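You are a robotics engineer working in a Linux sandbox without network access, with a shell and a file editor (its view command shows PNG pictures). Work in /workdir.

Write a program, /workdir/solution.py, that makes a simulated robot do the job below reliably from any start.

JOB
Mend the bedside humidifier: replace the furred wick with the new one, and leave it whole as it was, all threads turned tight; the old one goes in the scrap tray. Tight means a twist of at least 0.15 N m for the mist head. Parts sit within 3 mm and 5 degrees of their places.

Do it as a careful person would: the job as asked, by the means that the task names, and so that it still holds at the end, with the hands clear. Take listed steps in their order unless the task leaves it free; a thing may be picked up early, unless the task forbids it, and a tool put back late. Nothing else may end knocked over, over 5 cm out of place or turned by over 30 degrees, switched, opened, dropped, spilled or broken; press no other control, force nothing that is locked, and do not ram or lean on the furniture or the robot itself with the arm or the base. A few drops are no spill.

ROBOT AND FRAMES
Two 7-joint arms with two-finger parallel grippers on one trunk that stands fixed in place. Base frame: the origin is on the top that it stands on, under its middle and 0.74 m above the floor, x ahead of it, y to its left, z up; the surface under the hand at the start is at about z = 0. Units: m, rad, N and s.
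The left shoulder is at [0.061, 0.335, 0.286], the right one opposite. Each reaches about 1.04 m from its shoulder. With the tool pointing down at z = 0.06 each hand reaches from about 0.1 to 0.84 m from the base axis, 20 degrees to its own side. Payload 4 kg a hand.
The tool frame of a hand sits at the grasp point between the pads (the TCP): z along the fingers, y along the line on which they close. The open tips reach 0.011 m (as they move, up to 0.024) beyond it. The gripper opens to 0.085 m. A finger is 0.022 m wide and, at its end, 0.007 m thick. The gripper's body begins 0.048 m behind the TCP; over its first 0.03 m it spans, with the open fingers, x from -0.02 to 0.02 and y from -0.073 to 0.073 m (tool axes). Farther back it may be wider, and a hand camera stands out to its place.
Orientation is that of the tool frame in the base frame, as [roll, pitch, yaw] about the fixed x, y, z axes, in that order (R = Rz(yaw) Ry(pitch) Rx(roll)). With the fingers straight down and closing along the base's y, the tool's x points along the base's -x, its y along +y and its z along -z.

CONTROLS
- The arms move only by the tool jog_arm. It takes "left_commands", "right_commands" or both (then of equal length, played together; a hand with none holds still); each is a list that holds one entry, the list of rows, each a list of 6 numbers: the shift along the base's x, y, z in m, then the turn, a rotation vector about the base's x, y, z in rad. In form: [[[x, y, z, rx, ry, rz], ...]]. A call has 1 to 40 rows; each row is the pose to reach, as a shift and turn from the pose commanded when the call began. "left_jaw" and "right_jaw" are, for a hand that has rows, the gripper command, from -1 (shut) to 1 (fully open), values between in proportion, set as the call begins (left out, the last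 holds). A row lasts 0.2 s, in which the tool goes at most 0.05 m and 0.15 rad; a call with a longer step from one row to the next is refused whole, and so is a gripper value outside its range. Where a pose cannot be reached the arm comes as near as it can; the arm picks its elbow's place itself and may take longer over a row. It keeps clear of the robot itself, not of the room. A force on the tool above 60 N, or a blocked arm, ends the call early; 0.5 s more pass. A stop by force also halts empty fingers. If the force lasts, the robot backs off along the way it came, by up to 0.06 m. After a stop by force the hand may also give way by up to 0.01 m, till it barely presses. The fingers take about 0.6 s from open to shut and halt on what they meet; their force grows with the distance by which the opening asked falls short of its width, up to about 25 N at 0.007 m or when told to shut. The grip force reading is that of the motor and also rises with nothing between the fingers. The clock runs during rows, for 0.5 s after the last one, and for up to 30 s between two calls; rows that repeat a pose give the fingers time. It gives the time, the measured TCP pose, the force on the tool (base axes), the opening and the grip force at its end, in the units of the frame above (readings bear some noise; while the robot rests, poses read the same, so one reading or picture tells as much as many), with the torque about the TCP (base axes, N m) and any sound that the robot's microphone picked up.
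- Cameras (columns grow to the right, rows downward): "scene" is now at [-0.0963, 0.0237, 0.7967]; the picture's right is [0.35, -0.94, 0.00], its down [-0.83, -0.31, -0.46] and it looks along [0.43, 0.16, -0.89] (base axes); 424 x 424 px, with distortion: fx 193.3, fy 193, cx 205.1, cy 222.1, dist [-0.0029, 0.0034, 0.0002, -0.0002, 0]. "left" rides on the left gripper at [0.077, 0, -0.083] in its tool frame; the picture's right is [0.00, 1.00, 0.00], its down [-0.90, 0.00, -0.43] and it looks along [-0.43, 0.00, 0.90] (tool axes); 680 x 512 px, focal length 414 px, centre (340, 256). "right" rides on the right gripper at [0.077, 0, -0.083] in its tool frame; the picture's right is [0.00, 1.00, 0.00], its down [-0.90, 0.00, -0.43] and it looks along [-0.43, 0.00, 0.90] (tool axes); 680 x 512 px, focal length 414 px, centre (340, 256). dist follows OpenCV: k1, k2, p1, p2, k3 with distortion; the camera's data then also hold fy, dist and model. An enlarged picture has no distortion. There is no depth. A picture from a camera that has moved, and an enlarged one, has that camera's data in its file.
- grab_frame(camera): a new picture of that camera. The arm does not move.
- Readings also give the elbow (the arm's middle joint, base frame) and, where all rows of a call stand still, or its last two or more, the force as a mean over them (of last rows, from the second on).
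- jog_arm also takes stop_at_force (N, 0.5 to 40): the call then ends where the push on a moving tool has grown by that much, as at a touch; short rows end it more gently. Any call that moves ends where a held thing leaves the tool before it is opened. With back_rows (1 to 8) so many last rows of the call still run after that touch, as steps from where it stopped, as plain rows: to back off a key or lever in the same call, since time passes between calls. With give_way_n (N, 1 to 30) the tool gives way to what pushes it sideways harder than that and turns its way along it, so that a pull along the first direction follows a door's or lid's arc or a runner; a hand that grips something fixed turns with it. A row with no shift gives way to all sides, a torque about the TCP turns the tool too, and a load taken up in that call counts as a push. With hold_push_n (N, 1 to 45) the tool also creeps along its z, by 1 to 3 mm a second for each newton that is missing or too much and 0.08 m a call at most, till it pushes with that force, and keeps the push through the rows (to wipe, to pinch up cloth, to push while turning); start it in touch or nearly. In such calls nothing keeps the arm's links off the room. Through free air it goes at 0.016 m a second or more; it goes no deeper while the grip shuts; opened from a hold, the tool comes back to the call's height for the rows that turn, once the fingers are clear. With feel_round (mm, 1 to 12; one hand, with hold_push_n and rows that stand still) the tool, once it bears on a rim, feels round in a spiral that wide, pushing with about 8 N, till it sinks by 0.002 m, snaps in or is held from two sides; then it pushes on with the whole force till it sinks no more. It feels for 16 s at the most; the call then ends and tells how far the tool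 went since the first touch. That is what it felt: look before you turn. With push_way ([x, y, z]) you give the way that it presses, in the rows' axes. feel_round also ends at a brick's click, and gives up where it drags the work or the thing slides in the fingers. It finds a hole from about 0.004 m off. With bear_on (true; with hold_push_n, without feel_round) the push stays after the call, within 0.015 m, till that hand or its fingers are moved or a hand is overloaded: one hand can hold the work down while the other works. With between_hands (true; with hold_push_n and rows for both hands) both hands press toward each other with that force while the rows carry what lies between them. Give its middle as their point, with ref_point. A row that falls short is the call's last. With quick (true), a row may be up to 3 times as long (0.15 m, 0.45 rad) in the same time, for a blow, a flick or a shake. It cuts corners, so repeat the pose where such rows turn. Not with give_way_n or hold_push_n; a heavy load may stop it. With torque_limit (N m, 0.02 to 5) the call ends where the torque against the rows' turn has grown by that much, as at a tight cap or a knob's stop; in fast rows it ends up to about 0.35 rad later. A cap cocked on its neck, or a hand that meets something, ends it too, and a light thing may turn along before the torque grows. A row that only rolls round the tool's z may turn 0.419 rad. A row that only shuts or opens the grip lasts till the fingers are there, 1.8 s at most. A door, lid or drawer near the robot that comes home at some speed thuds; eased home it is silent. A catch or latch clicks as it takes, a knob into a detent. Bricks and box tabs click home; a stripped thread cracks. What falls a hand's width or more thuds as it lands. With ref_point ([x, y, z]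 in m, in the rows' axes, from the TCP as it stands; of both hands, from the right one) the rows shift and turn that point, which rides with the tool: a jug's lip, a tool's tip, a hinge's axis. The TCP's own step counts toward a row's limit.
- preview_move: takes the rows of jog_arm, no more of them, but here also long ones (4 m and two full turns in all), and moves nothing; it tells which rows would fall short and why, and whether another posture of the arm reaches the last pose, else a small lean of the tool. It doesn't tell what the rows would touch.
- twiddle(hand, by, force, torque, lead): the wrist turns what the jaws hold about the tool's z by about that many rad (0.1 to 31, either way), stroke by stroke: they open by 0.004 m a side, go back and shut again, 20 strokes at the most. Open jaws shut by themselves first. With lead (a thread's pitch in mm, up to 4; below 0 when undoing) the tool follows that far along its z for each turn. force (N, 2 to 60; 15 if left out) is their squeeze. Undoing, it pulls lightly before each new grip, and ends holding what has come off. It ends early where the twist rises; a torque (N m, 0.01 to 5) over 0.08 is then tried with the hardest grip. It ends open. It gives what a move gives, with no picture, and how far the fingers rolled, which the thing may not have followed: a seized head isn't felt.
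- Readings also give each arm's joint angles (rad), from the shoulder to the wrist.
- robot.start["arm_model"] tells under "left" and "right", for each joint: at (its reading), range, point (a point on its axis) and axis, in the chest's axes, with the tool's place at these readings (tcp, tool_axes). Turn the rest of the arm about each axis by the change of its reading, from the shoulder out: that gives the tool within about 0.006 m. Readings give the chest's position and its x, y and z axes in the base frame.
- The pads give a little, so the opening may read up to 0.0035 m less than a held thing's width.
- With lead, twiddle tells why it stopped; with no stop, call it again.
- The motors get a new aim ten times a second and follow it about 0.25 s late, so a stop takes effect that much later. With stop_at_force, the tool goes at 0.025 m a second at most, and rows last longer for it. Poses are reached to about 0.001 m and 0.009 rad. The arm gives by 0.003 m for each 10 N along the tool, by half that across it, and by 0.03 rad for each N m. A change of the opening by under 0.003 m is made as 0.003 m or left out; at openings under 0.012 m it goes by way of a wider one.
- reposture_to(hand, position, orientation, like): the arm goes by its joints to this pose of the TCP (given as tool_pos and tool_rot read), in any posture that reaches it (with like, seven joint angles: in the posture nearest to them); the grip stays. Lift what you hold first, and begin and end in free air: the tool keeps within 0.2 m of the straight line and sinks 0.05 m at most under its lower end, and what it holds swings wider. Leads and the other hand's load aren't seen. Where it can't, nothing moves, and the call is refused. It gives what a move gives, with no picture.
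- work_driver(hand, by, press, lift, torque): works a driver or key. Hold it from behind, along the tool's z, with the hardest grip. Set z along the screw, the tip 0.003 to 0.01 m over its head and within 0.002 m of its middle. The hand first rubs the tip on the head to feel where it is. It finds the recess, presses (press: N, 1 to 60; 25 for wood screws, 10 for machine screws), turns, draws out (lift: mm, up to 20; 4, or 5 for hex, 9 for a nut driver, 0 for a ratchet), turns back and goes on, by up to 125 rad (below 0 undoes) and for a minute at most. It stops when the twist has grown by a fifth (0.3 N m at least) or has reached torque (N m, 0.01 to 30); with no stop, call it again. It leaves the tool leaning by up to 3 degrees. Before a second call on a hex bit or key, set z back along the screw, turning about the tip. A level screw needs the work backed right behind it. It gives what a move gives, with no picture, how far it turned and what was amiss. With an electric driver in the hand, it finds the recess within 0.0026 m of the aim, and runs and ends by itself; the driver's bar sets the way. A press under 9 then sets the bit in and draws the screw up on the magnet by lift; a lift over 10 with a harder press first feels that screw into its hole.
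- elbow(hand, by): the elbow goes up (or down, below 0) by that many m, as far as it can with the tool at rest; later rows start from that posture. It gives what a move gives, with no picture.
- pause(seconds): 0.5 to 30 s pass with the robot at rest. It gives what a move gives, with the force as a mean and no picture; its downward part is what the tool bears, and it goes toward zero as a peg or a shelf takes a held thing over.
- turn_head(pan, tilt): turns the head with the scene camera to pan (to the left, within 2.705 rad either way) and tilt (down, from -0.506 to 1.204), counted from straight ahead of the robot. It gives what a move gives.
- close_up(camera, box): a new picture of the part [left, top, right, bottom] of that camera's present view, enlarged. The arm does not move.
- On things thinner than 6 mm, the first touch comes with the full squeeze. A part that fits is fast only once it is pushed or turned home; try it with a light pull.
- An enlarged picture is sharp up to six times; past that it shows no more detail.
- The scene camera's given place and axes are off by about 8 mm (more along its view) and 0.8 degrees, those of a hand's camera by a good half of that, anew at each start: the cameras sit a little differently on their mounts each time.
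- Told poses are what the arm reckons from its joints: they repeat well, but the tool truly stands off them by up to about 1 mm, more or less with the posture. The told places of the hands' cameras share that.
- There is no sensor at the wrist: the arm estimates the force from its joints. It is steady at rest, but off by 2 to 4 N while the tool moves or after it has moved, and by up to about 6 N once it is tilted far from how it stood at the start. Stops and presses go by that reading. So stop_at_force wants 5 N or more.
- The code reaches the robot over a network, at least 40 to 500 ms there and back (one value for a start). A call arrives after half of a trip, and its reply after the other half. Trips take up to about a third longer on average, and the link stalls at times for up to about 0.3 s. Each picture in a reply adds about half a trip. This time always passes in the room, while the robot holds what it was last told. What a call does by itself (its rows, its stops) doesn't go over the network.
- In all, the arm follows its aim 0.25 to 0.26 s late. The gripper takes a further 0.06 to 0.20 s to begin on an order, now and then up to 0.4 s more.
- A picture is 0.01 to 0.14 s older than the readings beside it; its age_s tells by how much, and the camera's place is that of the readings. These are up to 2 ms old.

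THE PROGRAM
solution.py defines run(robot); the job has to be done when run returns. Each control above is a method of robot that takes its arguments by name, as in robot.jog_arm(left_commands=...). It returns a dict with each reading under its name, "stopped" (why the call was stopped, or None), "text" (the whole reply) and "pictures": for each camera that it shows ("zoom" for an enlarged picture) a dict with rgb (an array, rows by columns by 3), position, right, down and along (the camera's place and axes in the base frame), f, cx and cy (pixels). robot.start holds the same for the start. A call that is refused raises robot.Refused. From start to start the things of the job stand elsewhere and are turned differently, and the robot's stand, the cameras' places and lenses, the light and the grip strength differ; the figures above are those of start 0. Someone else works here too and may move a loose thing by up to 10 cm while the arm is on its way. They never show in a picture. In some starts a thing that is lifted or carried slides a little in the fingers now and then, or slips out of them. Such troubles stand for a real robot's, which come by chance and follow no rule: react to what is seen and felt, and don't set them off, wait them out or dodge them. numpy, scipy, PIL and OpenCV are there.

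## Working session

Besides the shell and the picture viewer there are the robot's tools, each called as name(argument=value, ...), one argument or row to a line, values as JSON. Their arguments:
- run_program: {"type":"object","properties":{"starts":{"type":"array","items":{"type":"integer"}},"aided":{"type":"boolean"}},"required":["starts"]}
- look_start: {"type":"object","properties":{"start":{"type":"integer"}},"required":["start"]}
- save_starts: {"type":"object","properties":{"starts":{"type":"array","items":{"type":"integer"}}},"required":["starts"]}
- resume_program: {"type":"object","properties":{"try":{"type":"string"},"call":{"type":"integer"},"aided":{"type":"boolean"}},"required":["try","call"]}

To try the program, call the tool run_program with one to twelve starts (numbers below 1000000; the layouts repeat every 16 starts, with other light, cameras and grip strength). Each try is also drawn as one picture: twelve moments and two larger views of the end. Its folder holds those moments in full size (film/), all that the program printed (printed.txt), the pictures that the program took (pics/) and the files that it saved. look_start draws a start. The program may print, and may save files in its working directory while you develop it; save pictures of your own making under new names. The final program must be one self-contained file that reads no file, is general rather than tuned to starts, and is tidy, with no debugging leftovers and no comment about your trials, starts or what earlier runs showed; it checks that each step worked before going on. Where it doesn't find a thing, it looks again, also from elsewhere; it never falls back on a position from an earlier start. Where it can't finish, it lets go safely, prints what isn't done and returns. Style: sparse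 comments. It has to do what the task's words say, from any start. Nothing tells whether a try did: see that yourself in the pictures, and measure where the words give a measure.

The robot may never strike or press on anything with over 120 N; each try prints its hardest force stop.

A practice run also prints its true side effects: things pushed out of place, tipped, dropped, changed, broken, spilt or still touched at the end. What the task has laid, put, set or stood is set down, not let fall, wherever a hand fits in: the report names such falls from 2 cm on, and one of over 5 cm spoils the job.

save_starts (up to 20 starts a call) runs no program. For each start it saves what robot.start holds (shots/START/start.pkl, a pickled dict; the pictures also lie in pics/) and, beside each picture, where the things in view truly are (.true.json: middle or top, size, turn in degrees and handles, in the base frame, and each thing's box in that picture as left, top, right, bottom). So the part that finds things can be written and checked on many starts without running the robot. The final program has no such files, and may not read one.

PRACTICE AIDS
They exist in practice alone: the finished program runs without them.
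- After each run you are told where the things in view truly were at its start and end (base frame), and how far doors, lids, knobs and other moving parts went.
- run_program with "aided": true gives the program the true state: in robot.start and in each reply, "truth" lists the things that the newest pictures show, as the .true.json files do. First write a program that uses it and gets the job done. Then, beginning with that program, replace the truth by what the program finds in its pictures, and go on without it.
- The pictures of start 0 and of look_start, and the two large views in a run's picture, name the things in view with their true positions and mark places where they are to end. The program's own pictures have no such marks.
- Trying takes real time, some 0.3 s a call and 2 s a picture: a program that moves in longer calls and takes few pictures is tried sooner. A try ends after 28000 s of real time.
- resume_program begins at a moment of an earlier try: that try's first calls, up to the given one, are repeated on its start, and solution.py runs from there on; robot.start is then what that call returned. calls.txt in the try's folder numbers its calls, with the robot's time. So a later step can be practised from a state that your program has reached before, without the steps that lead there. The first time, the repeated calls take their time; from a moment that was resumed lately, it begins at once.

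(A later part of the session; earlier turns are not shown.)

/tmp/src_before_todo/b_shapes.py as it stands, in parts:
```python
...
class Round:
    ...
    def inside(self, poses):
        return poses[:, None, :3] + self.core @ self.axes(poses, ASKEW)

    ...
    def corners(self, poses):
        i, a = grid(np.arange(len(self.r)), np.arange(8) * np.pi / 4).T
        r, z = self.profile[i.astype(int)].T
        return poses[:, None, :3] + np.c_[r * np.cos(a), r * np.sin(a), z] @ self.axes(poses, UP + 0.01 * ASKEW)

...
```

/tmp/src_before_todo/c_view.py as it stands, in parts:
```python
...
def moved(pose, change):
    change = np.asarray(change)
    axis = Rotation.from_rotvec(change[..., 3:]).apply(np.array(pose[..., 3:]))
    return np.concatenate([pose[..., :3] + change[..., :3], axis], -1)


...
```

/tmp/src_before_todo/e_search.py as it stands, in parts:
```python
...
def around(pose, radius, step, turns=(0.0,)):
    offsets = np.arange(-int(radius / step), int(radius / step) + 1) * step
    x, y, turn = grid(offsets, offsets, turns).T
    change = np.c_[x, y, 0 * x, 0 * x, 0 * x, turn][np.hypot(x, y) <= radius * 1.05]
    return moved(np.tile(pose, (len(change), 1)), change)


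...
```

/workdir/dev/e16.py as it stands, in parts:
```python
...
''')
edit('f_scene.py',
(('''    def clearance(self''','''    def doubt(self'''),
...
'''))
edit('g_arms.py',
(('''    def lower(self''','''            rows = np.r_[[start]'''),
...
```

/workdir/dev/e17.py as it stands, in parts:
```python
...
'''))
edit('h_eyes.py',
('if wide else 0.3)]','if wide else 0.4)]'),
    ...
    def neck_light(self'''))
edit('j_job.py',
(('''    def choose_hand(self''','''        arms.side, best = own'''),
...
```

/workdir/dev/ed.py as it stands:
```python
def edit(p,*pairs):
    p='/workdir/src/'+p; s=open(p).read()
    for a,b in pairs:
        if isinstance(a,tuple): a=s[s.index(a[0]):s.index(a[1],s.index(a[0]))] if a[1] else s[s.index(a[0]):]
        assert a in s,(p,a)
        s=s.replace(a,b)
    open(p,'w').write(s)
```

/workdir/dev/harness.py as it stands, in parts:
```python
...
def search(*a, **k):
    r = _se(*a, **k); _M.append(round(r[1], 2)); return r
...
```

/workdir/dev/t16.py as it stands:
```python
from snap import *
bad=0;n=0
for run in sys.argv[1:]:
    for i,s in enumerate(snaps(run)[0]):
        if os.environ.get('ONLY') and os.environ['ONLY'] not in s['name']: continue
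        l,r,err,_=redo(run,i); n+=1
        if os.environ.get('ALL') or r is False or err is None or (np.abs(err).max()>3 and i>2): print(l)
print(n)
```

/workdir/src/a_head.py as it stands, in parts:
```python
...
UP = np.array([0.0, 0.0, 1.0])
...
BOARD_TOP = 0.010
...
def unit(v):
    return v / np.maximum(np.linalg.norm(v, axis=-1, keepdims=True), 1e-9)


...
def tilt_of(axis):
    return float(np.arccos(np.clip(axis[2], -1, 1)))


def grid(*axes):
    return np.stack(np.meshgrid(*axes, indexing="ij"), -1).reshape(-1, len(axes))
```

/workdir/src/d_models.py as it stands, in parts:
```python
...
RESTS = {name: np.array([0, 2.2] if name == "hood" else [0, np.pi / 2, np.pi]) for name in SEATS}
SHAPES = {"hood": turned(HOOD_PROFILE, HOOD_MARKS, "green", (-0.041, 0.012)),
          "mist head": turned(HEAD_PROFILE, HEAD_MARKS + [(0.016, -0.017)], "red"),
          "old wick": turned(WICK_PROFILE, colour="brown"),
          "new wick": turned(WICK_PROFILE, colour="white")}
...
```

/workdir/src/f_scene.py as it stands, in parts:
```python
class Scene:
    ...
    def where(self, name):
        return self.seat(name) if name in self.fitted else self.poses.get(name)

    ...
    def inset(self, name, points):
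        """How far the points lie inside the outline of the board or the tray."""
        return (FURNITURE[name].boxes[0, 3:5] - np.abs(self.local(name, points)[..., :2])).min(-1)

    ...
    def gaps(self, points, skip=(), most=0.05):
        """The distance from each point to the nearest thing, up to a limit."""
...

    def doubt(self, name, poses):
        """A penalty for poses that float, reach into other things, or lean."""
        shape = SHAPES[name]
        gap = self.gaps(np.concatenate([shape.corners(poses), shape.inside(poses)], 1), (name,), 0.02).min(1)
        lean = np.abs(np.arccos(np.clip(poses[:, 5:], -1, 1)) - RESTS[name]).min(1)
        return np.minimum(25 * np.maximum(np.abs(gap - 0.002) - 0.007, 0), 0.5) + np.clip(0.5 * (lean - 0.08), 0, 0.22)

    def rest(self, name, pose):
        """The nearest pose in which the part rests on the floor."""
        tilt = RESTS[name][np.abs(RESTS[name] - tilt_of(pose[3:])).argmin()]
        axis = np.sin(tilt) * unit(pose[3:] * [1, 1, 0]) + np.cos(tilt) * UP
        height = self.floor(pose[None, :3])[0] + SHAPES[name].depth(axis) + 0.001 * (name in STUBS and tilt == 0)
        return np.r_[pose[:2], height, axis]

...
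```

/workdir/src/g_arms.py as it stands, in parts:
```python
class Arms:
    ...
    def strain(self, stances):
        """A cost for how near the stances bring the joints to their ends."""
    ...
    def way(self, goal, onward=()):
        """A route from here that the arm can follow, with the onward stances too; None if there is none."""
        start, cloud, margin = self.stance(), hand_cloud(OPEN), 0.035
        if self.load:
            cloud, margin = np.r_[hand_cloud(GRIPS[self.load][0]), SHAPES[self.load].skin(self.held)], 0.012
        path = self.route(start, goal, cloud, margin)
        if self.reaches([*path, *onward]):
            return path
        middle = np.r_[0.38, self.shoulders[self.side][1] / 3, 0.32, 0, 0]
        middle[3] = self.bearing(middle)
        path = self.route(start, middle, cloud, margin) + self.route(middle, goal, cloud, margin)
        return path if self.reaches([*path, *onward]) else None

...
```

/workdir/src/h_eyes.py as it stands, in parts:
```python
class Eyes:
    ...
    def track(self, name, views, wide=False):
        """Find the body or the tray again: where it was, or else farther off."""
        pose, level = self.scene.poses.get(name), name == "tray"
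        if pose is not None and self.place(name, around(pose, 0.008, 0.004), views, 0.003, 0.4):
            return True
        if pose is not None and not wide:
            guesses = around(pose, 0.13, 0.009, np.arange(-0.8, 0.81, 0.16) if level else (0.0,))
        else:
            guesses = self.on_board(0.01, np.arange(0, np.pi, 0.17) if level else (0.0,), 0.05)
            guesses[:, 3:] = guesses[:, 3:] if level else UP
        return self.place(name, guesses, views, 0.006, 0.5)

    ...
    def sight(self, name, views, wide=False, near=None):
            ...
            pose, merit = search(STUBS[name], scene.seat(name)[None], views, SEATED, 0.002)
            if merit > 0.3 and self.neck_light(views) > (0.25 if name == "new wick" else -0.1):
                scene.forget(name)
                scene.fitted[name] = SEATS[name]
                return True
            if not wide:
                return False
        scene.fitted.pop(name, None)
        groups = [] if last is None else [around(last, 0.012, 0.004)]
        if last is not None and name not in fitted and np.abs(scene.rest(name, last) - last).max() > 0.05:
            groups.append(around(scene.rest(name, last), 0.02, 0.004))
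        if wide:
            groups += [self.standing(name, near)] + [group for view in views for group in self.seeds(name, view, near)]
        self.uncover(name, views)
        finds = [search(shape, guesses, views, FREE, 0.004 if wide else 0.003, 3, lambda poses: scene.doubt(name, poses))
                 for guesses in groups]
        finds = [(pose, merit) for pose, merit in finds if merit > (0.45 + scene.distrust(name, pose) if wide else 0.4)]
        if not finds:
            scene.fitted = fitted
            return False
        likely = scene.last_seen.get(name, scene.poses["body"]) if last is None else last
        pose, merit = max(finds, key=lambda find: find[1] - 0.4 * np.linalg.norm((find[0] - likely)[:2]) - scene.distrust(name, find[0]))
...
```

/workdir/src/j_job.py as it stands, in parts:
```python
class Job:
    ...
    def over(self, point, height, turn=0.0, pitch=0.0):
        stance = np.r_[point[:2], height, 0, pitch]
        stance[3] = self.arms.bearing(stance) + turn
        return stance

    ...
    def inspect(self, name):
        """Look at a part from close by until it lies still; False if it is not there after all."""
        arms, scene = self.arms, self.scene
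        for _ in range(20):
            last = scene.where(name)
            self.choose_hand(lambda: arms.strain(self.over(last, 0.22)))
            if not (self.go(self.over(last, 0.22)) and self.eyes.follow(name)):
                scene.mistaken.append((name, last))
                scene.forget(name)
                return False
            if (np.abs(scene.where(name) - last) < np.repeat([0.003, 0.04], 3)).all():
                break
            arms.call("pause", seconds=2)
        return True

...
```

```bash
cd /workdir && python - <<'E'
import glob,re,collections,numpy as np
R=collections.defaultdict(list)
for f in glob.glob('runs/01[678]_*/log.txt')+glob.glob('runs/02[03]_*/log.txt'):
    for l in open(f):
        m=re.search(r'\[(\d+)\] track (.*?) \((.*?)\) \[(.*?)\] True \[(.*?)\] err \[(.*?)\]',l)
        if not m or int(m.group(1))<3: continue
        e=np.abs([float(x) for x in m.group(6).split()]).max(); ms=[float(x) for x in m.group(5).split(',')]
        R[m.group(2),bool(e<3.5)].append(ms[0])
for k in sorted(R): print(k,len(R[k]),sorted(R[k])[:25])
E
cd dev && python - <<'E'
from ed import edit
edit('f_scene.py',(('''    def doubt(self''','''    def rest(self'''),
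'''    def doubt(self, name, poses):
        """A penalty for poses that float, reach into other things, or lean on nothing."""
        shape = SHAPES[name]
        points = shape.corners(poses) if name == "hood" else np.concatenate([shape.corners(poses), shape.inside(poses)], 1)
        beside = self.gaps(points, (name, "table", "board"), 0.02).min(1)
        gap = np.minimum(beside, (points[..., 2] - BOARD_TOP * (self.inset("board", points) > 0.005)).min(1))
        lean = np.abs(np.arccos(np.clip(poses[:, 5:], -1, 1)) - RESTS[name]).min(1)
        lean = np.clip(0.5 * (lean - 0.08), 0, np.where(beside < 0.008, 0.1, 0.22))
        return np.minimum(25 * np.maximum(np.abs(gap - 0.002) - 0.007, 0), 0.5) + lean

'''))
E
cd .. ; nproc; ls runs | grep "^01[678]\|^02[03]" | xargs -P 4 -n 10 python dev/t16.py > /tmp/reg1.txt 2>&1; grep -c . /tmp/reg1.txt; grep -a "True" /tmp/reg1.txt | cut -c1-170 | sort | head -70
```

```text
('body', False) 7 [0.43, 0.44, 0.44, 0.45, 0.45, 0.45, 0.45]
('body', True) 394 [0.41, 0.41, 0.41, 0.43, 0.44, 0.53, 0.53, 0.54, 0.54, 0.55, 0.56, 0.56, 0.56, 0.57, 0.58, 0.58, 0.58, 0.58, 0.59, 0.59, 0.59, 0.59, 0.59, 0.59, 0.59]
('tray', False) 2 [0.94, 0.95]
('tray', True) 69 [0.73, 0.74, 0.74, 0.78, 0.8, 0.81, 0.81, 0.84, 0.84, 0.85, 0.86, 0.87, 0.87, 0.87, 0.88, 0.88, 0.88, 0.88, 0.89, 0.89, 0.89, 0.9, 0.9, 0.9, 0.9]
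2
379
016_start0[3] track tray () [] True [0.94] err [-3.3 -1. ] tilt 90/0  0.1s
017_start3[3] track tray () [] True [0.95] err [-3.6 -2.5] tilt 90/0  0.0s
018_start16[9] sight hood () ['wide'] True [0.78, 0.25, 0.21, 0.2, 0.19] err [-3.6 -0.7  5.8] tilt 0/0  3.5s
018_start19[6] sight hood () ['wide'] True [0.76, 0.64, 0.48, 0.36, 0.24] err [ 0.9 -3.3  0.8] tilt 126/127  3.1s
018_start20[11] sight mist head () ['wide'] True [0.53, 0.35, 0.33] err [-5.4 -1.2  4.2] tilt 166/180  1.3s
018_start25[9] sight hood () ['wide'] True [0.57, 0.31, 0.27, 0.21, 0.13] err [-2.4 -0.8  3. ] tilt 26/26  3.2s
018_start26[13] sight old wick () ['wide'] True [0.85, 0.59, 0.58, 0.49, 0.39] err [  8.6   0.9 -12. ] tilt 90/73  2.3s
018_start26[20] sight old wick () ['wide'] True [0.8, 0.6, 0.59, 0.46, 0.38] err [  8.6   0.9 -12. ] tilt 90/73  2.6s
018_start26[27] sight old wick () ['wide'] True [0.8, 0.59, 0.59, 0.46, 0.37] err [  8.6   0.9 -12. ] tilt 90/73  2.4s
018_start26[34] sight old wick () ['wide'] True [0.8, 0.59, 0.58, 0.46, 0.38] err [ 1.6  0.4 -5.3] tilt 77/73  2.6s
018_start26[41] sight old wick () ['wide'] True [0.8, 0.59, 0.58, 0.48, 0.37] err [ 1.5  0.4 -5.3] tilt 77/73  2.4s
018_start26[48] sight old wick () ['wide'] True [0.8, 0.6, 0.59, 0.51, 0.38] err [  8.6   0.9 -12. ] tilt 90/73  2.5s
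018_start26[55] sight old wick () ['wide'] True [0.8, 0.58, 0.58, 0.46, 0.37] err [ 1.5  0.4 -5.3] tilt 77/73  2.5s
018_start26[57] sight old wick () [] True [0.61] err [ 3.5 -0.1 -4.4] tilt 84/73  0.5s
018_start30[11] sight mist head () ['wide'] True [0.81, 0.66, 0.55, 0.24] err [ 7.3 -0.2 -5.9] tilt 4/0  1.5s
018_start30[1] track tray () [] True [0.95] err None tilt 90/None  0.8s
020_start16[103] sight old wick () ['wide'] True [0.82, 0.63, 0.41, 0.36, 0.14] err [ 11.8   9.2 -14. ] tilt 90/111  1.1s
020_start16[105] sight old wick () ['wide'] True [0.75, 0.5, 0.48, 0.33, 0.26] err [ -5.6  -2.2 -14.5] tilt 88/111  1.4s
020_start16[117] sight old wick () ['wide'] True [0.68, 0.63, 0.61, 0.6, 0.53] err [ 2.3 -2.4  9.2] tilt 85/111  1.7s
020_start16[121] sight old wick () ['wide'] True [0.48, 0.47, 0.45, 0.42, 0.39] err [-113.6 -339.9   15.4] tilt 0/111  1.5s
020_start16[127] sight old wick () ['wide'] True [0.82, 0.62, 0.43, 0.34, 0.2] err [ 11.7   9.1 -14. ] tilt 90/111  1.3s
020_start16[139] sight old wick () ['wide'] True [0.54, 0.35, 0.35, 0.02, -0.15] err [-284.4 -387.9    8. ] tilt 0/111  1.4s
020_start16[145] sight old wick () ['wide'] True [0.81, 0.63, 0.42, 0.36, 0.2] err [ 11.7   9.2 -14. ] tilt 90/111  1.5s
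020_start16[157] sight old wick () ['wide'] True [0.52, 0.36, 0.36, 0.11, 0.05] err [-260.4 -386.4    8. ] tilt 0/111  1.2s
020_start16[159] sight old wick () ['wide'] True [0.64, 0.64, 0.63, 0.63, 0.57] err [ -6.4   2.8 -14. ] tilt 90/111  1.6s
020_start16[163] sight old wick () ['wide'] True [0.48, 0.46, 0.45, 0.41, 0.37] err [  22.1 -682.8  -24. ] tilt 90/111  1.3s
020_start16[17] sight old wick () ['wide'] True [0.81, 0.62, 0.43, 0.43, 0.32] err [ 11.7   9.1 -14. ] tilt 90/111  3.1s
020_start16[20] sight old wick () ['wide'] True [0.81, 0.63, 0.47, 0.34, 0.19] err [ 11.7   9.1 -14. ] tilt 90/111  2.7s
020_start16[26] sight old wick () ['wide'] True [0.82, 0.69, 0.69, 0.66, 0.56] err [ -9.3 -25.2  36.9] tilt 84/111  3.3s
020_start16[28] sight old wick () ['wide'] True [0.84, 0.64, 0.62, 0.57, 0.37] err [ -3.8   1.5 -14. ] tilt 90/111  2.9s
020_start16[31] sight old wick () ['wide', 'near'] True [0.7, 0.52, 0.22, -0.09, -0.11] err [-17.2 -29.6  17.2] tilt 7/111  4.8s
020_start16[37] sight old wick () ['wide'] True [0.81, 0.64, 0.42, 0.31, 0.2] err [ 11.6   8.9 -14. ] tilt 90/111  2.9s
020_start16[51] sight old wick () ['wide'] True [0.63, 0.63, 0.63, 0.61, 0.54] err [ -6.5   2.6 -14. ] tilt 90/111  3.4s
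020_start16[57] sight old wick () ['wide'] True [0.81, 0.62, 0.47, 0.33, 0.17] err [ 11.8   9.3 -14. ] tilt 90/111  1.6s
020_start16[5] track body () [] True [0.43] err [12.4  7.6] tilt 0/0  0.1s
020_start16[71] sight old wick () ['wide'] True [0.68, 0.63, 0.61, 0.6, 0.55] err [ -6.2   2.5 -14. ] tilt 90/111  1.5s
020_start16[73] sight old wick () ['wide'] True [0.49, 0.19, 0.05, 0.0, 0.0] err [ -34.4 -451.3    8. ] tilt 0/111  1.0s
020_start16[79] sight old wick () ['wide'] True [0.82, 0.6, 0.45, 0.36, 0.24] err [ 11.9   9.3 -14. ] tilt 90/111  1.3s
020_start16[7] sight hood () ['wide'] True [0.78, 0.29, 0.28, 0.23, 0.23] err [-5.2 -1.5  8.1] tilt 0/0  3.4s
020_start16[81] sight old wick () ['wide'] True [0.75, 0.49, 0.47, 0.35, 0.25] err [-10.6  -7.3 -14. ] tilt 90/111  1.1s
020_start16[93] sight old wick () ['wide'] True [0.69, 0.65, 0.61, 0.58, 0.54] err [ -6.7   2.5 -14. ] tilt 90/111  1.3s
020_start16[97] sight old wick () ['wide'] True [0.5, 0.47, 0.45, 0.43, 0.35] err [  17.6 -689.1  -24. ] tilt 90/111  1.2s
020_start19[10] sight hood () ['wide'] True [0.8, 0.64, 0.55, 0.48, 0.26] err [-3.1 -3.3  0.8] tilt 126/127  1.5s
020_start19[14] sight hood () ['wide'] True [0.73, 0.65, 0.51, 0.5, 0.31] err [1.2 3.4 0.8] tilt 126/127  1.5s
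020_start19[15] sight hood () ['wide'] True [0.73, 0.66, 0.48, 0.31, 0.22] err [-7.7 -6.2  0.8] tilt 126/127  1.3s
020_start19[17] sight hood () ['wide'] True [0.47, 0.45, 0.38, 0.36, 0.32] err [-11.4 -12.    0.8] tilt 126/127  1.2s
020_start19[18] sight hood () ['wide'] True [0.85, 0.53, 0.4, 0.33, 0.31] err [-12.6 -11.5   0.8] tilt 126/127  1.5s
020_start19[25] sight hood () ['wide'] True [0.73, 0.64, 0.53, 0.51, 0.34] err [1.2 3.5 0.8] tilt 126/127  1.4s
020_start19[28] sight hood () ['wide'] True [0.49, 0.46, 0.33, 0.32, 0.31] err [-9.9  4.5  8.6] tilt 4/127  1.2s
020_start19[34] sight hood () ['wide'] True [0.49, 0.29, 0.25, 0.24, 0.14] err [-36.8  21.6  31.8] tilt 53/127  1.4s
020_start19[36] sight hood () ['wide'] True [0.73, 0.65, 0.53, 0.53, 0.3] err [1.1 3.3 0.8] tilt 126/127  1.2s
020_start19[37] sight hood () ['wide'] True [0.73, 0.65, 0.5, 0.36, 0.23] err [-7.4 -5.8  0.8] tilt 126/127  1.3s
020_start19[39] sight hood () ['wide'] True [0.56, 0.48, 0.34, 0.33, 0.33] err [-1.5 -8.3  0.8] tilt 126/127  1.1s
020_start19[40] sight hood () ['wide'] True [0.85, 0.55, 0.4, 0.3, 0.29] err [-12.7 -11.9   0.8] tilt 126/127  1.3s
020_start19[47] sight hood () ['wide'] True [0.81, 0.64, 0.51, 0.38, 0.31] err [-2.9 -3.2  0.8] tilt 126/127  1.2s
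020_start19[48] sight hood () ['wide'] True [0.72, 0.65, 0.5, 0.29, 0.23] err [-10.    4.6   0.8] tilt 126/127  1.3s
020_start19[50] sight hood () ['wide'] True [0.61, 0.44, 0.4, 0.36, 0.31] err [-11.1 -12.3   0.8] tilt 126/127  1.0s
020_start19[51] sight hood () ['wide'] True [0.83, 0.54, 0.45, 0.34, 0.31] err [-13.1 -11.5   0.8] tilt 126/127  1.2s
020_start19[58] sight hood () ['wide'] True [0.73, 0.65, 0.54, 0.5, 0.32] err [1.1 3.3 0.8] tilt 126/127  1.2s
020_start19[59] sight hood () ['wide'] True [0.72, 0.65, 0.5, 0.33, 0.24] err [-7.4 -6.   0.8] tilt 126/127  1.3s
020_start19[61] sight hood () ['wide'] True [0.56, 0.46, 0.38, 0.3, 0.25] err [-11.3 -12.1   0.8] tilt 126/127  0.9s
020_start19[62] sight hood () ['wide'] True [0.84, 0.57, 0.39, 0.32, 0.28] err [-12.5 -11.2   0.8] tilt 126/127  1.1s
020_start19[69] sight hood () ['wide'] True [0.75, 0.65, 0.53, 0.5, 0.31] err [1.1 3.3 0.8] tilt 126/127  1.0s
020_start19[6] sight hood () ['wide'] True [0.75, 0.56, 0.51, 0.49, 0.3] err [1.  3.  0.8] tilt 126/127  1.5s
020_start19[70] sight hood () ['wide'] True [0.72, 0.65, 0.48, 0.24, 0.22] err [-7.5 -6.1  0.8] tilt 126/127  1.0s
020_start19[72] sight hood () ['wide'] True [0.54, 0.47, 0.36, 0.34, 0.33] err [-5.3 -8.8  0.8] tilt 126/127  0.9s
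020_start19[73] sight hood () ['wide'] True [0.86, 0.58, 0.56, 0.36, 0.33] err [-13.1 -11.3   0.8] tilt 126/127  1.1s
020_start19[78] sight hood () ['wide'] True [0.54, 0.33, 0.31, 0.24, 0.17] err [-36.9  22.   31.8] tilt 53/127  1.1s
020_start19[8] sight hood () ['wide'] True [0.75, 0.57, 0.54, 0.51, 0.29] err [0.9 3.3 0.8] tilt 126/127  1.3s
020_start20[11] sight mist head () ['wide'] True [0.86, 0.19, -0.12, -0.22, -0.32] err [ 1.5 -0.  -4.2] tilt 8/9  0.7s
```

```bash
cd /workdir/dev && python - <<'E'
from ed import edit
edit('h_eyes.py',
('views, 0.003, 0.4):','views, 0.003, 0.5):'),
(('''        groups = [] if last is None''','''        if wide:
            groups +='''),
'''        groups = [] if last is None else [around(last, 0.012, 0.004)]
        if last is not None and name not in fitted and tilt_of(last[3:]) > 0.06:
            lifts, leans = grid((-0.007, 0, 0.007, 0.014), np.arange(-2, 3) * 0.17).T
            others = moved(np.tile(last, (len(lifts), 1)), np.c_[np.outer(lifts, UP), np.outer(leans, unit(np.cross(last[3:], UP)))])
            groups += [around(scene.rest(name, last), 0.02, 0.004), np.concatenate([around(pose, 0.016, 0.004) for pose in others])]
'''))
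edit('j_job.py',
('''lambda: arms.strain(self.over(last, 0.22)))''','''lambda: 0 if arms.way(self.over(last, 0.22)) else np.inf)'''))
edit('g_arms.py',('/ 3, 0.32, 0, 0]','/ 3, 0.27, 0, 0]'))
E
cd .. ; python dev/snap.py 018_start26:57 023_start27:8,13; grep -a -v "True" /tmp/reg1.txt | grep -av "020_start1[69]\|020_start23\|023_start2[37]\|018_start26" | cut -c1-150 | sort | head -40; grep -a "True" /tmp/reg1.txt | grep -av "020_start1[69]" | grep -a "^02" | cut -c1-150 | sort | head -40
```

```text
018_start26[57] sight old wick () [] True [0.76, 0.61, 0.61] err [-0.1 -0.5 -0.5] tilt 72/73  0.6s
023_start27[8] sight hood () ['wide'] False [0.43, 0.42, 0.29, 0.25, 0.17] err None tilt False/37  1.8s
023_start27[13] sight hood () ['wide'] True [0.52, 0.47, 0.42, 0.19, 0.03] err [ 2.3 -0.7  0.5] tilt 35/37  1.7s

016_start0[28] track body () [] False [0.21, 0.21] err [-0.9 -0.3] tilt 0/0  0.6s
016_start3[11] track body () [] False [0.35, 0.35] err [-0.9 -0.9] tilt 0/0  0.7s
016_start3[13] track body () [] False [0.35, 0.35] err [-0.9 -0.9] tilt 0/0  0.6s
016_start3[18] track body () [] False [0.39, 0.39] err [-0.5 -1.1] tilt 0/0  0.7s
016_start3[20] track body () [] False [0.39, 0.39] err [-0.5 -1.1] tilt 0/0  0.6s
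016_start3[25] track body () [] False [0.37, 0.37] err [-0.4 -1.1] tilt 0/0  0.6s
016_start3[27] track body () [] False [0.37, 0.37] err [-0.4 -1.1] tilt 0/0  0.6s
016_start3[32] track body () [] False [0.37, 0.37] err [-0.5 -1.1] tilt 0/0  0.7s
016_start3[34] track body () [] False [0.37, 0.37] err [-0.5 -1.1] tilt 0/0  0.7s
016_start5[6] sight mist head () ['wide'] False [0.01, -0.01, -0.06] err [ 1.7 -0.4  0. ] tilt 0/0 fitted 1.3s
017_start3[11] track body () [] False [0.39, 0.39] err [-0.8 -0.6] tilt 0/0  0.6s
018_start16[5] track body () [] False [0.48, 0.4] err [-0.1 -0. ] tilt 0/0  0.3s
018_start16[6] track body () ['wide'] False [0.48, 0.4] err [-0.1 -0. ] tilt 0/0  0.6s
018_start16[7] sight mist head () ['wide'] False [0.17, 0.08, -0.23] err [-0.1 -0.   0. ] tilt 0/0 fitted 1.2s
018_start16[8] track body () [] False [0.48, 0.4] err [-0.1 -0. ] tilt 0/0  0.3s
018_start25[5] track body () [] False [0.34, 0.33] err [-0.8 -1. ] tilt 0/0  0.3s
018_start25[6] track body () ['wide'] False [0.33, 0.33] err [-0.8 -1. ] tilt 0/0  0.5s
018_start25[7] sight mist head () ['wide'] False [-0.13, -0.36] err [-0.8 -1.   0. ] tilt 0/0 fitted 1.1s
018_start25[8] track body () [] False [0.34, 0.33] err [-0.8 -1. ] tilt 0/0  0.3s
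018_start30[9] sight old wick () ['wide'] False [0.61, 0.42, 0.31, 0.27, 0.26] err None tilt 0/None fitted 2.4s
020_start20[33] sight mist head () [] False [-0.56] err [13.5 52.1  0. ] tilt 0/0  0.1s
020_start20[9] sight old wick () ['wide'] False [0.71, 0.36, 0.24, 0.17, 0.11] err None tilt 0/None fitted 1.0s
020_start25[27] sight mist head () [] False [0.01] err [ 28.8 -14.8   0. ] tilt 0/0  0.2s
020_start25[6] sight mist head () ['wide'] False [0.11, -0.01] err [15.6 -0.4  0. ] tilt 0/0 fitted 0.6s
023_start16[5] track body () [] False [0.48, 0.39] err [-0.1 -0.1] tilt 0/0  0.3s
023_start16[6] track body () ['wide'] False [0.47, 0.39] err [-0.1 -0.1] tilt 0/0  0.5s
023_start16[7] sight mist head () ['wide'] False [0.08, 0.07, -0.22] err [-0.1 -0.1  0. ] tilt 0/0 fitted 1.4s
023_start16[8] track body () [] False [0.48, 0.39] err [-0.1 -0.1] tilt 0/0  0.3s
023_start19[7] sight hood () [] False [0.35] err [10.7  7.3 -2.2] tilt 126/136  0.4s
023_start24[4] sight hood () [] False [-0.03] err [-31.6   9.3   0. ] tilt 0/0 fitted 0.2s
023_start24[5] sight hood () ['wide', 'near'] False [0.18, 0.16, 0.16, 0.12, 0.09] err [-31.6   9.3   0. ] tilt 0/0 fitted 3.9s
023_start28[10] sight hood () [] False [0.29, -0.01] err [-9.9 -2.1 17. ] tilt 24/24  0.4s
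023_start28[5] track body () [] False [0.37, 0.37] err [ 0.5 -0.3] tilt 0/0  0.1s
023_start28[6] track body () ['wide'] False [0.37, 0.35] err [ 0.5 -0.3] tilt 0/0  0.3s
023_start28[7] sight mist head () ['wide'] False [0.02, -0.45] err [ 0.5 -0.3  0. ] tilt 0/0 fitted 0.7s
023_start28[8] track body () [] False [0.37, 0.37] err [ 0.5 -0.3] tilt 0/0  0.1s
342
357
418
020_start20[11] sight mist head () ['wide'] True [0.86, 0.19, -0.12, -0.22, -0.32] err [ 1.5 -0.  -4.2] tilt 8/9  0.7s
020_start20[3] track tray () [] True [0.94] err [-3.5 -0.2] tilt 90/0  0.0s
020_start23[12] sight hood () ['wide'] True [0.69, 0.61, 0.53, 0.44, 0.27] err [ 12.1 -16.7   0.8] tilt 126/127  1.0s
020_start23[14] sight hood () ['wide'] True [0.74, 0.62, 0.5, 0.46, 0.31] err [-5.4  2.2  0.8] tilt 126/127  1.0s
020_start23[20] sight hood () ['wide'] True [0.64, 0.6, 0.36, 0.3, 0.21] err [ 139.5 -560.    -3.8] tilt 126/127  1.0s
020_start23[21] sight hood () ['wide'] True [0.66, 0.44, 0.43, 0.11, 0.0] err [ 139.2 -559.    -3.7] tilt 126/127  1.1s
020_start23[30] sight hood () ['wide'] True [0.65, 0.44, 0.44, 0.09, 0.01] err [ 138.9 -560.2   -3.8] tilt 126/127  1.2s
020_start23[41] sight hood () ['wide'] True [0.65, 0.42, 0.42, 0.19, 0.1] err [ 138.9 -560.2   -3.8] tilt 126/127  1.3s
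020_start23[51] sight hood () ['wide'] True [0.64, 0.6, 0.35, 0.33, 0.26] err [ 139.5 -560.    -3.8] tilt 126/127  1.3s
020_start23[52] sight hood () ['wide'] True [0.66, 0.45, 0.41, 0.06, 0.01] err [ 139.2 -559.    -3.7] tilt 126/127  1.3s
020_start23[63] sight hood () ['wide'] True [0.66, 0.43, 0.42, 0.15, 0.06] err [ 138.9 -560.2   -3.8] tilt 126/127  1.3s
020_start23[6] sight hood () ['wide'] True [0.69, 0.62, 0.5, 0.4, 0.29] err [ 12.8 -17.1   0.8] tilt 126/127  1.1s
020_start25[5] track body () [] True [0.45] err [15.6 -0.4] tilt 0/0  0.0s
020_start25[7] sight hood () ['wide'] True [0.8, 0.78, 0.37, 0.3, 0.17] err [-3.4 -0.4  5.2] tilt 0/0  1.6s
023_start16[9] sight hood () ['wide'] True [0.77, 0.26, 0.23, 0.17, 0.15] err [ 2.   0.9 -3. ] tilt 0/0  3.1s
023_start19[6] sight hood () ['wide'] True [0.63, 0.62, 0.57, 0.48, 0.26] err [ 9.4  4.4 -2.2] tilt 126/136  2.2s
023_start19[8] sight hood () ['wide', 'near'] True [0.59, 0.33, 0.32, 0.25, 0.23] err [ 5.6 -5.5 -2.2] tilt 126/136  5.9s
023_start23[11] sight hood () ['wide'] True [0.76, 0.63, 0.5, 0.43, 0.26] err [-6.   1.8  0.8] tilt 126/127  2.9s
023_start23[12] sight hood () ['wide'] True [0.67, 0.59, 0.47, 0.46, 0.38] err [-8.3  1.   0.8] tilt 126/127  2.9s
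023_start23[15] sight hood () ['wide'] True [0.67, 0.59, 0.47, 0.46, 0.38] err [-8.3  1.   0.8] tilt 126/127  3.1s
023_start23[18] sight hood () ['wide'] True [0.46, 0.4, 0.38, 0.31, 0.3] err [-23.9 -37.8   0.8] tilt 126/127  2.2s
023_start23[25] sight hood () ['wide'] True [0.76, 0.62, 0.51, 0.34, 0.25] err [-6.1  1.6  0.8] tilt 126/127  2.9s
023_start23[26] sight hood () ['wide'] True [0.68, 0.66, 0.51, 0.48, 0.2] err [-8.9  0.5  0.8] tilt 126/127  2.7s
023_start23[29] sight hood () ['wide'] True [0.49, 0.41, 0.4, 0.33, 0.27] err [-23.3 -37.9   0.8] tilt 126/127  2.5s
023_start23[30] sight hood () ['wide'] True [0.46, 0.29, 0.27, 0.24, 0.22] err [ 163.6 -435.7   -6.2] tilt 136/127  1.9s
023_start23[36] sight hood () ['wide'] True [0.75, 0.62, 0.48, 0.4, 0.32] err [-5.9  1.7  0.8] tilt 126/127  1.4s
023_start23[37] sight hood () ['wide'] True [0.73, 0.67, 0.53, 0.47, 0.18] err [-8.3  0.8  0.8] tilt 126/127  1.2s
023_start23[47] sight hood () ['wide'] True [0.74, 0.65, 0.51, 0.36, 0.25] err [-5.9  1.7  0.8] tilt 126/127  1.4s
023_start23[48] sight hood () ['wide'] True [0.69, 0.63, 0.5, 0.46, 0.17] err [-8.6  0.7  0.8] tilt 126/127  1.4s
023_start23[51] sight hood () ['wide'] True [0.48, 0.46, 0.36, 0.32, 0.2] err [-31.8 -33.5   0.8] tilt 126/127  1.1s
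023_start23[54] sight hood () ['wide'] True [0.48, 0.46, 0.36, 0.32, 0.2] err [-31.8 -33.5   0.8] tilt 126/127  1.0s
023_start23[61] sight hood () ['wide'] True [0.75, 0.61, 0.51, 0.5, 0.31] err [-6.1  1.8  0.8] tilt 126/127  1.2s
023_start23[62] sight hood () ['wide'] True [0.7, 0.65, 0.51, 0.48, 0.17] err [-8.9  0.6  0.8] tilt 126/127  1.1s
023_start23[65] sight hood () ['wide'] True [0.53, 0.51, 0.36, 0.28, 0.12] err [-30.7 -33.7   0.8] tilt 126/127  1.0s
023_start23[6] sight hood () ['wide'] True [0.76, 0.63, 0.5, 0.43, 0.26] err [-6.   1.8  0.8] tilt 126/127  3.0s
023_start23[72] sight hood () ['wide'] True [0.75, 0.61, 0.5, 0.32, 0.28] err [-6.   1.7  0.8] tilt 126/127  1.1s
023_start23[73] sight hood () ['wide'] True [0.71, 0.65, 0.51, 0.45, 0.17] err [-8.6  0.6  0.8] tilt 126/127  1.0s
023_start23[76] sight hood () ['wide'] True [0.51, 0.48, 0.38, 0.3, 0.15] err [-32.6 -34.8   0.8] tilt 126/127  0.9s
023_start23[7] sight hood () ['wide'] True [0.76, 0.63, 0.5, 0.43, 0.26] err [-6.   1.8  0.8] tilt 126/127  3.1s
023_start23[8] sight hood () ['wide'] True [0.76, 0.63, 0.5, 0.43, 0.26] err [-6.   1.8  0.8] tilt 126/127  2.9s
```

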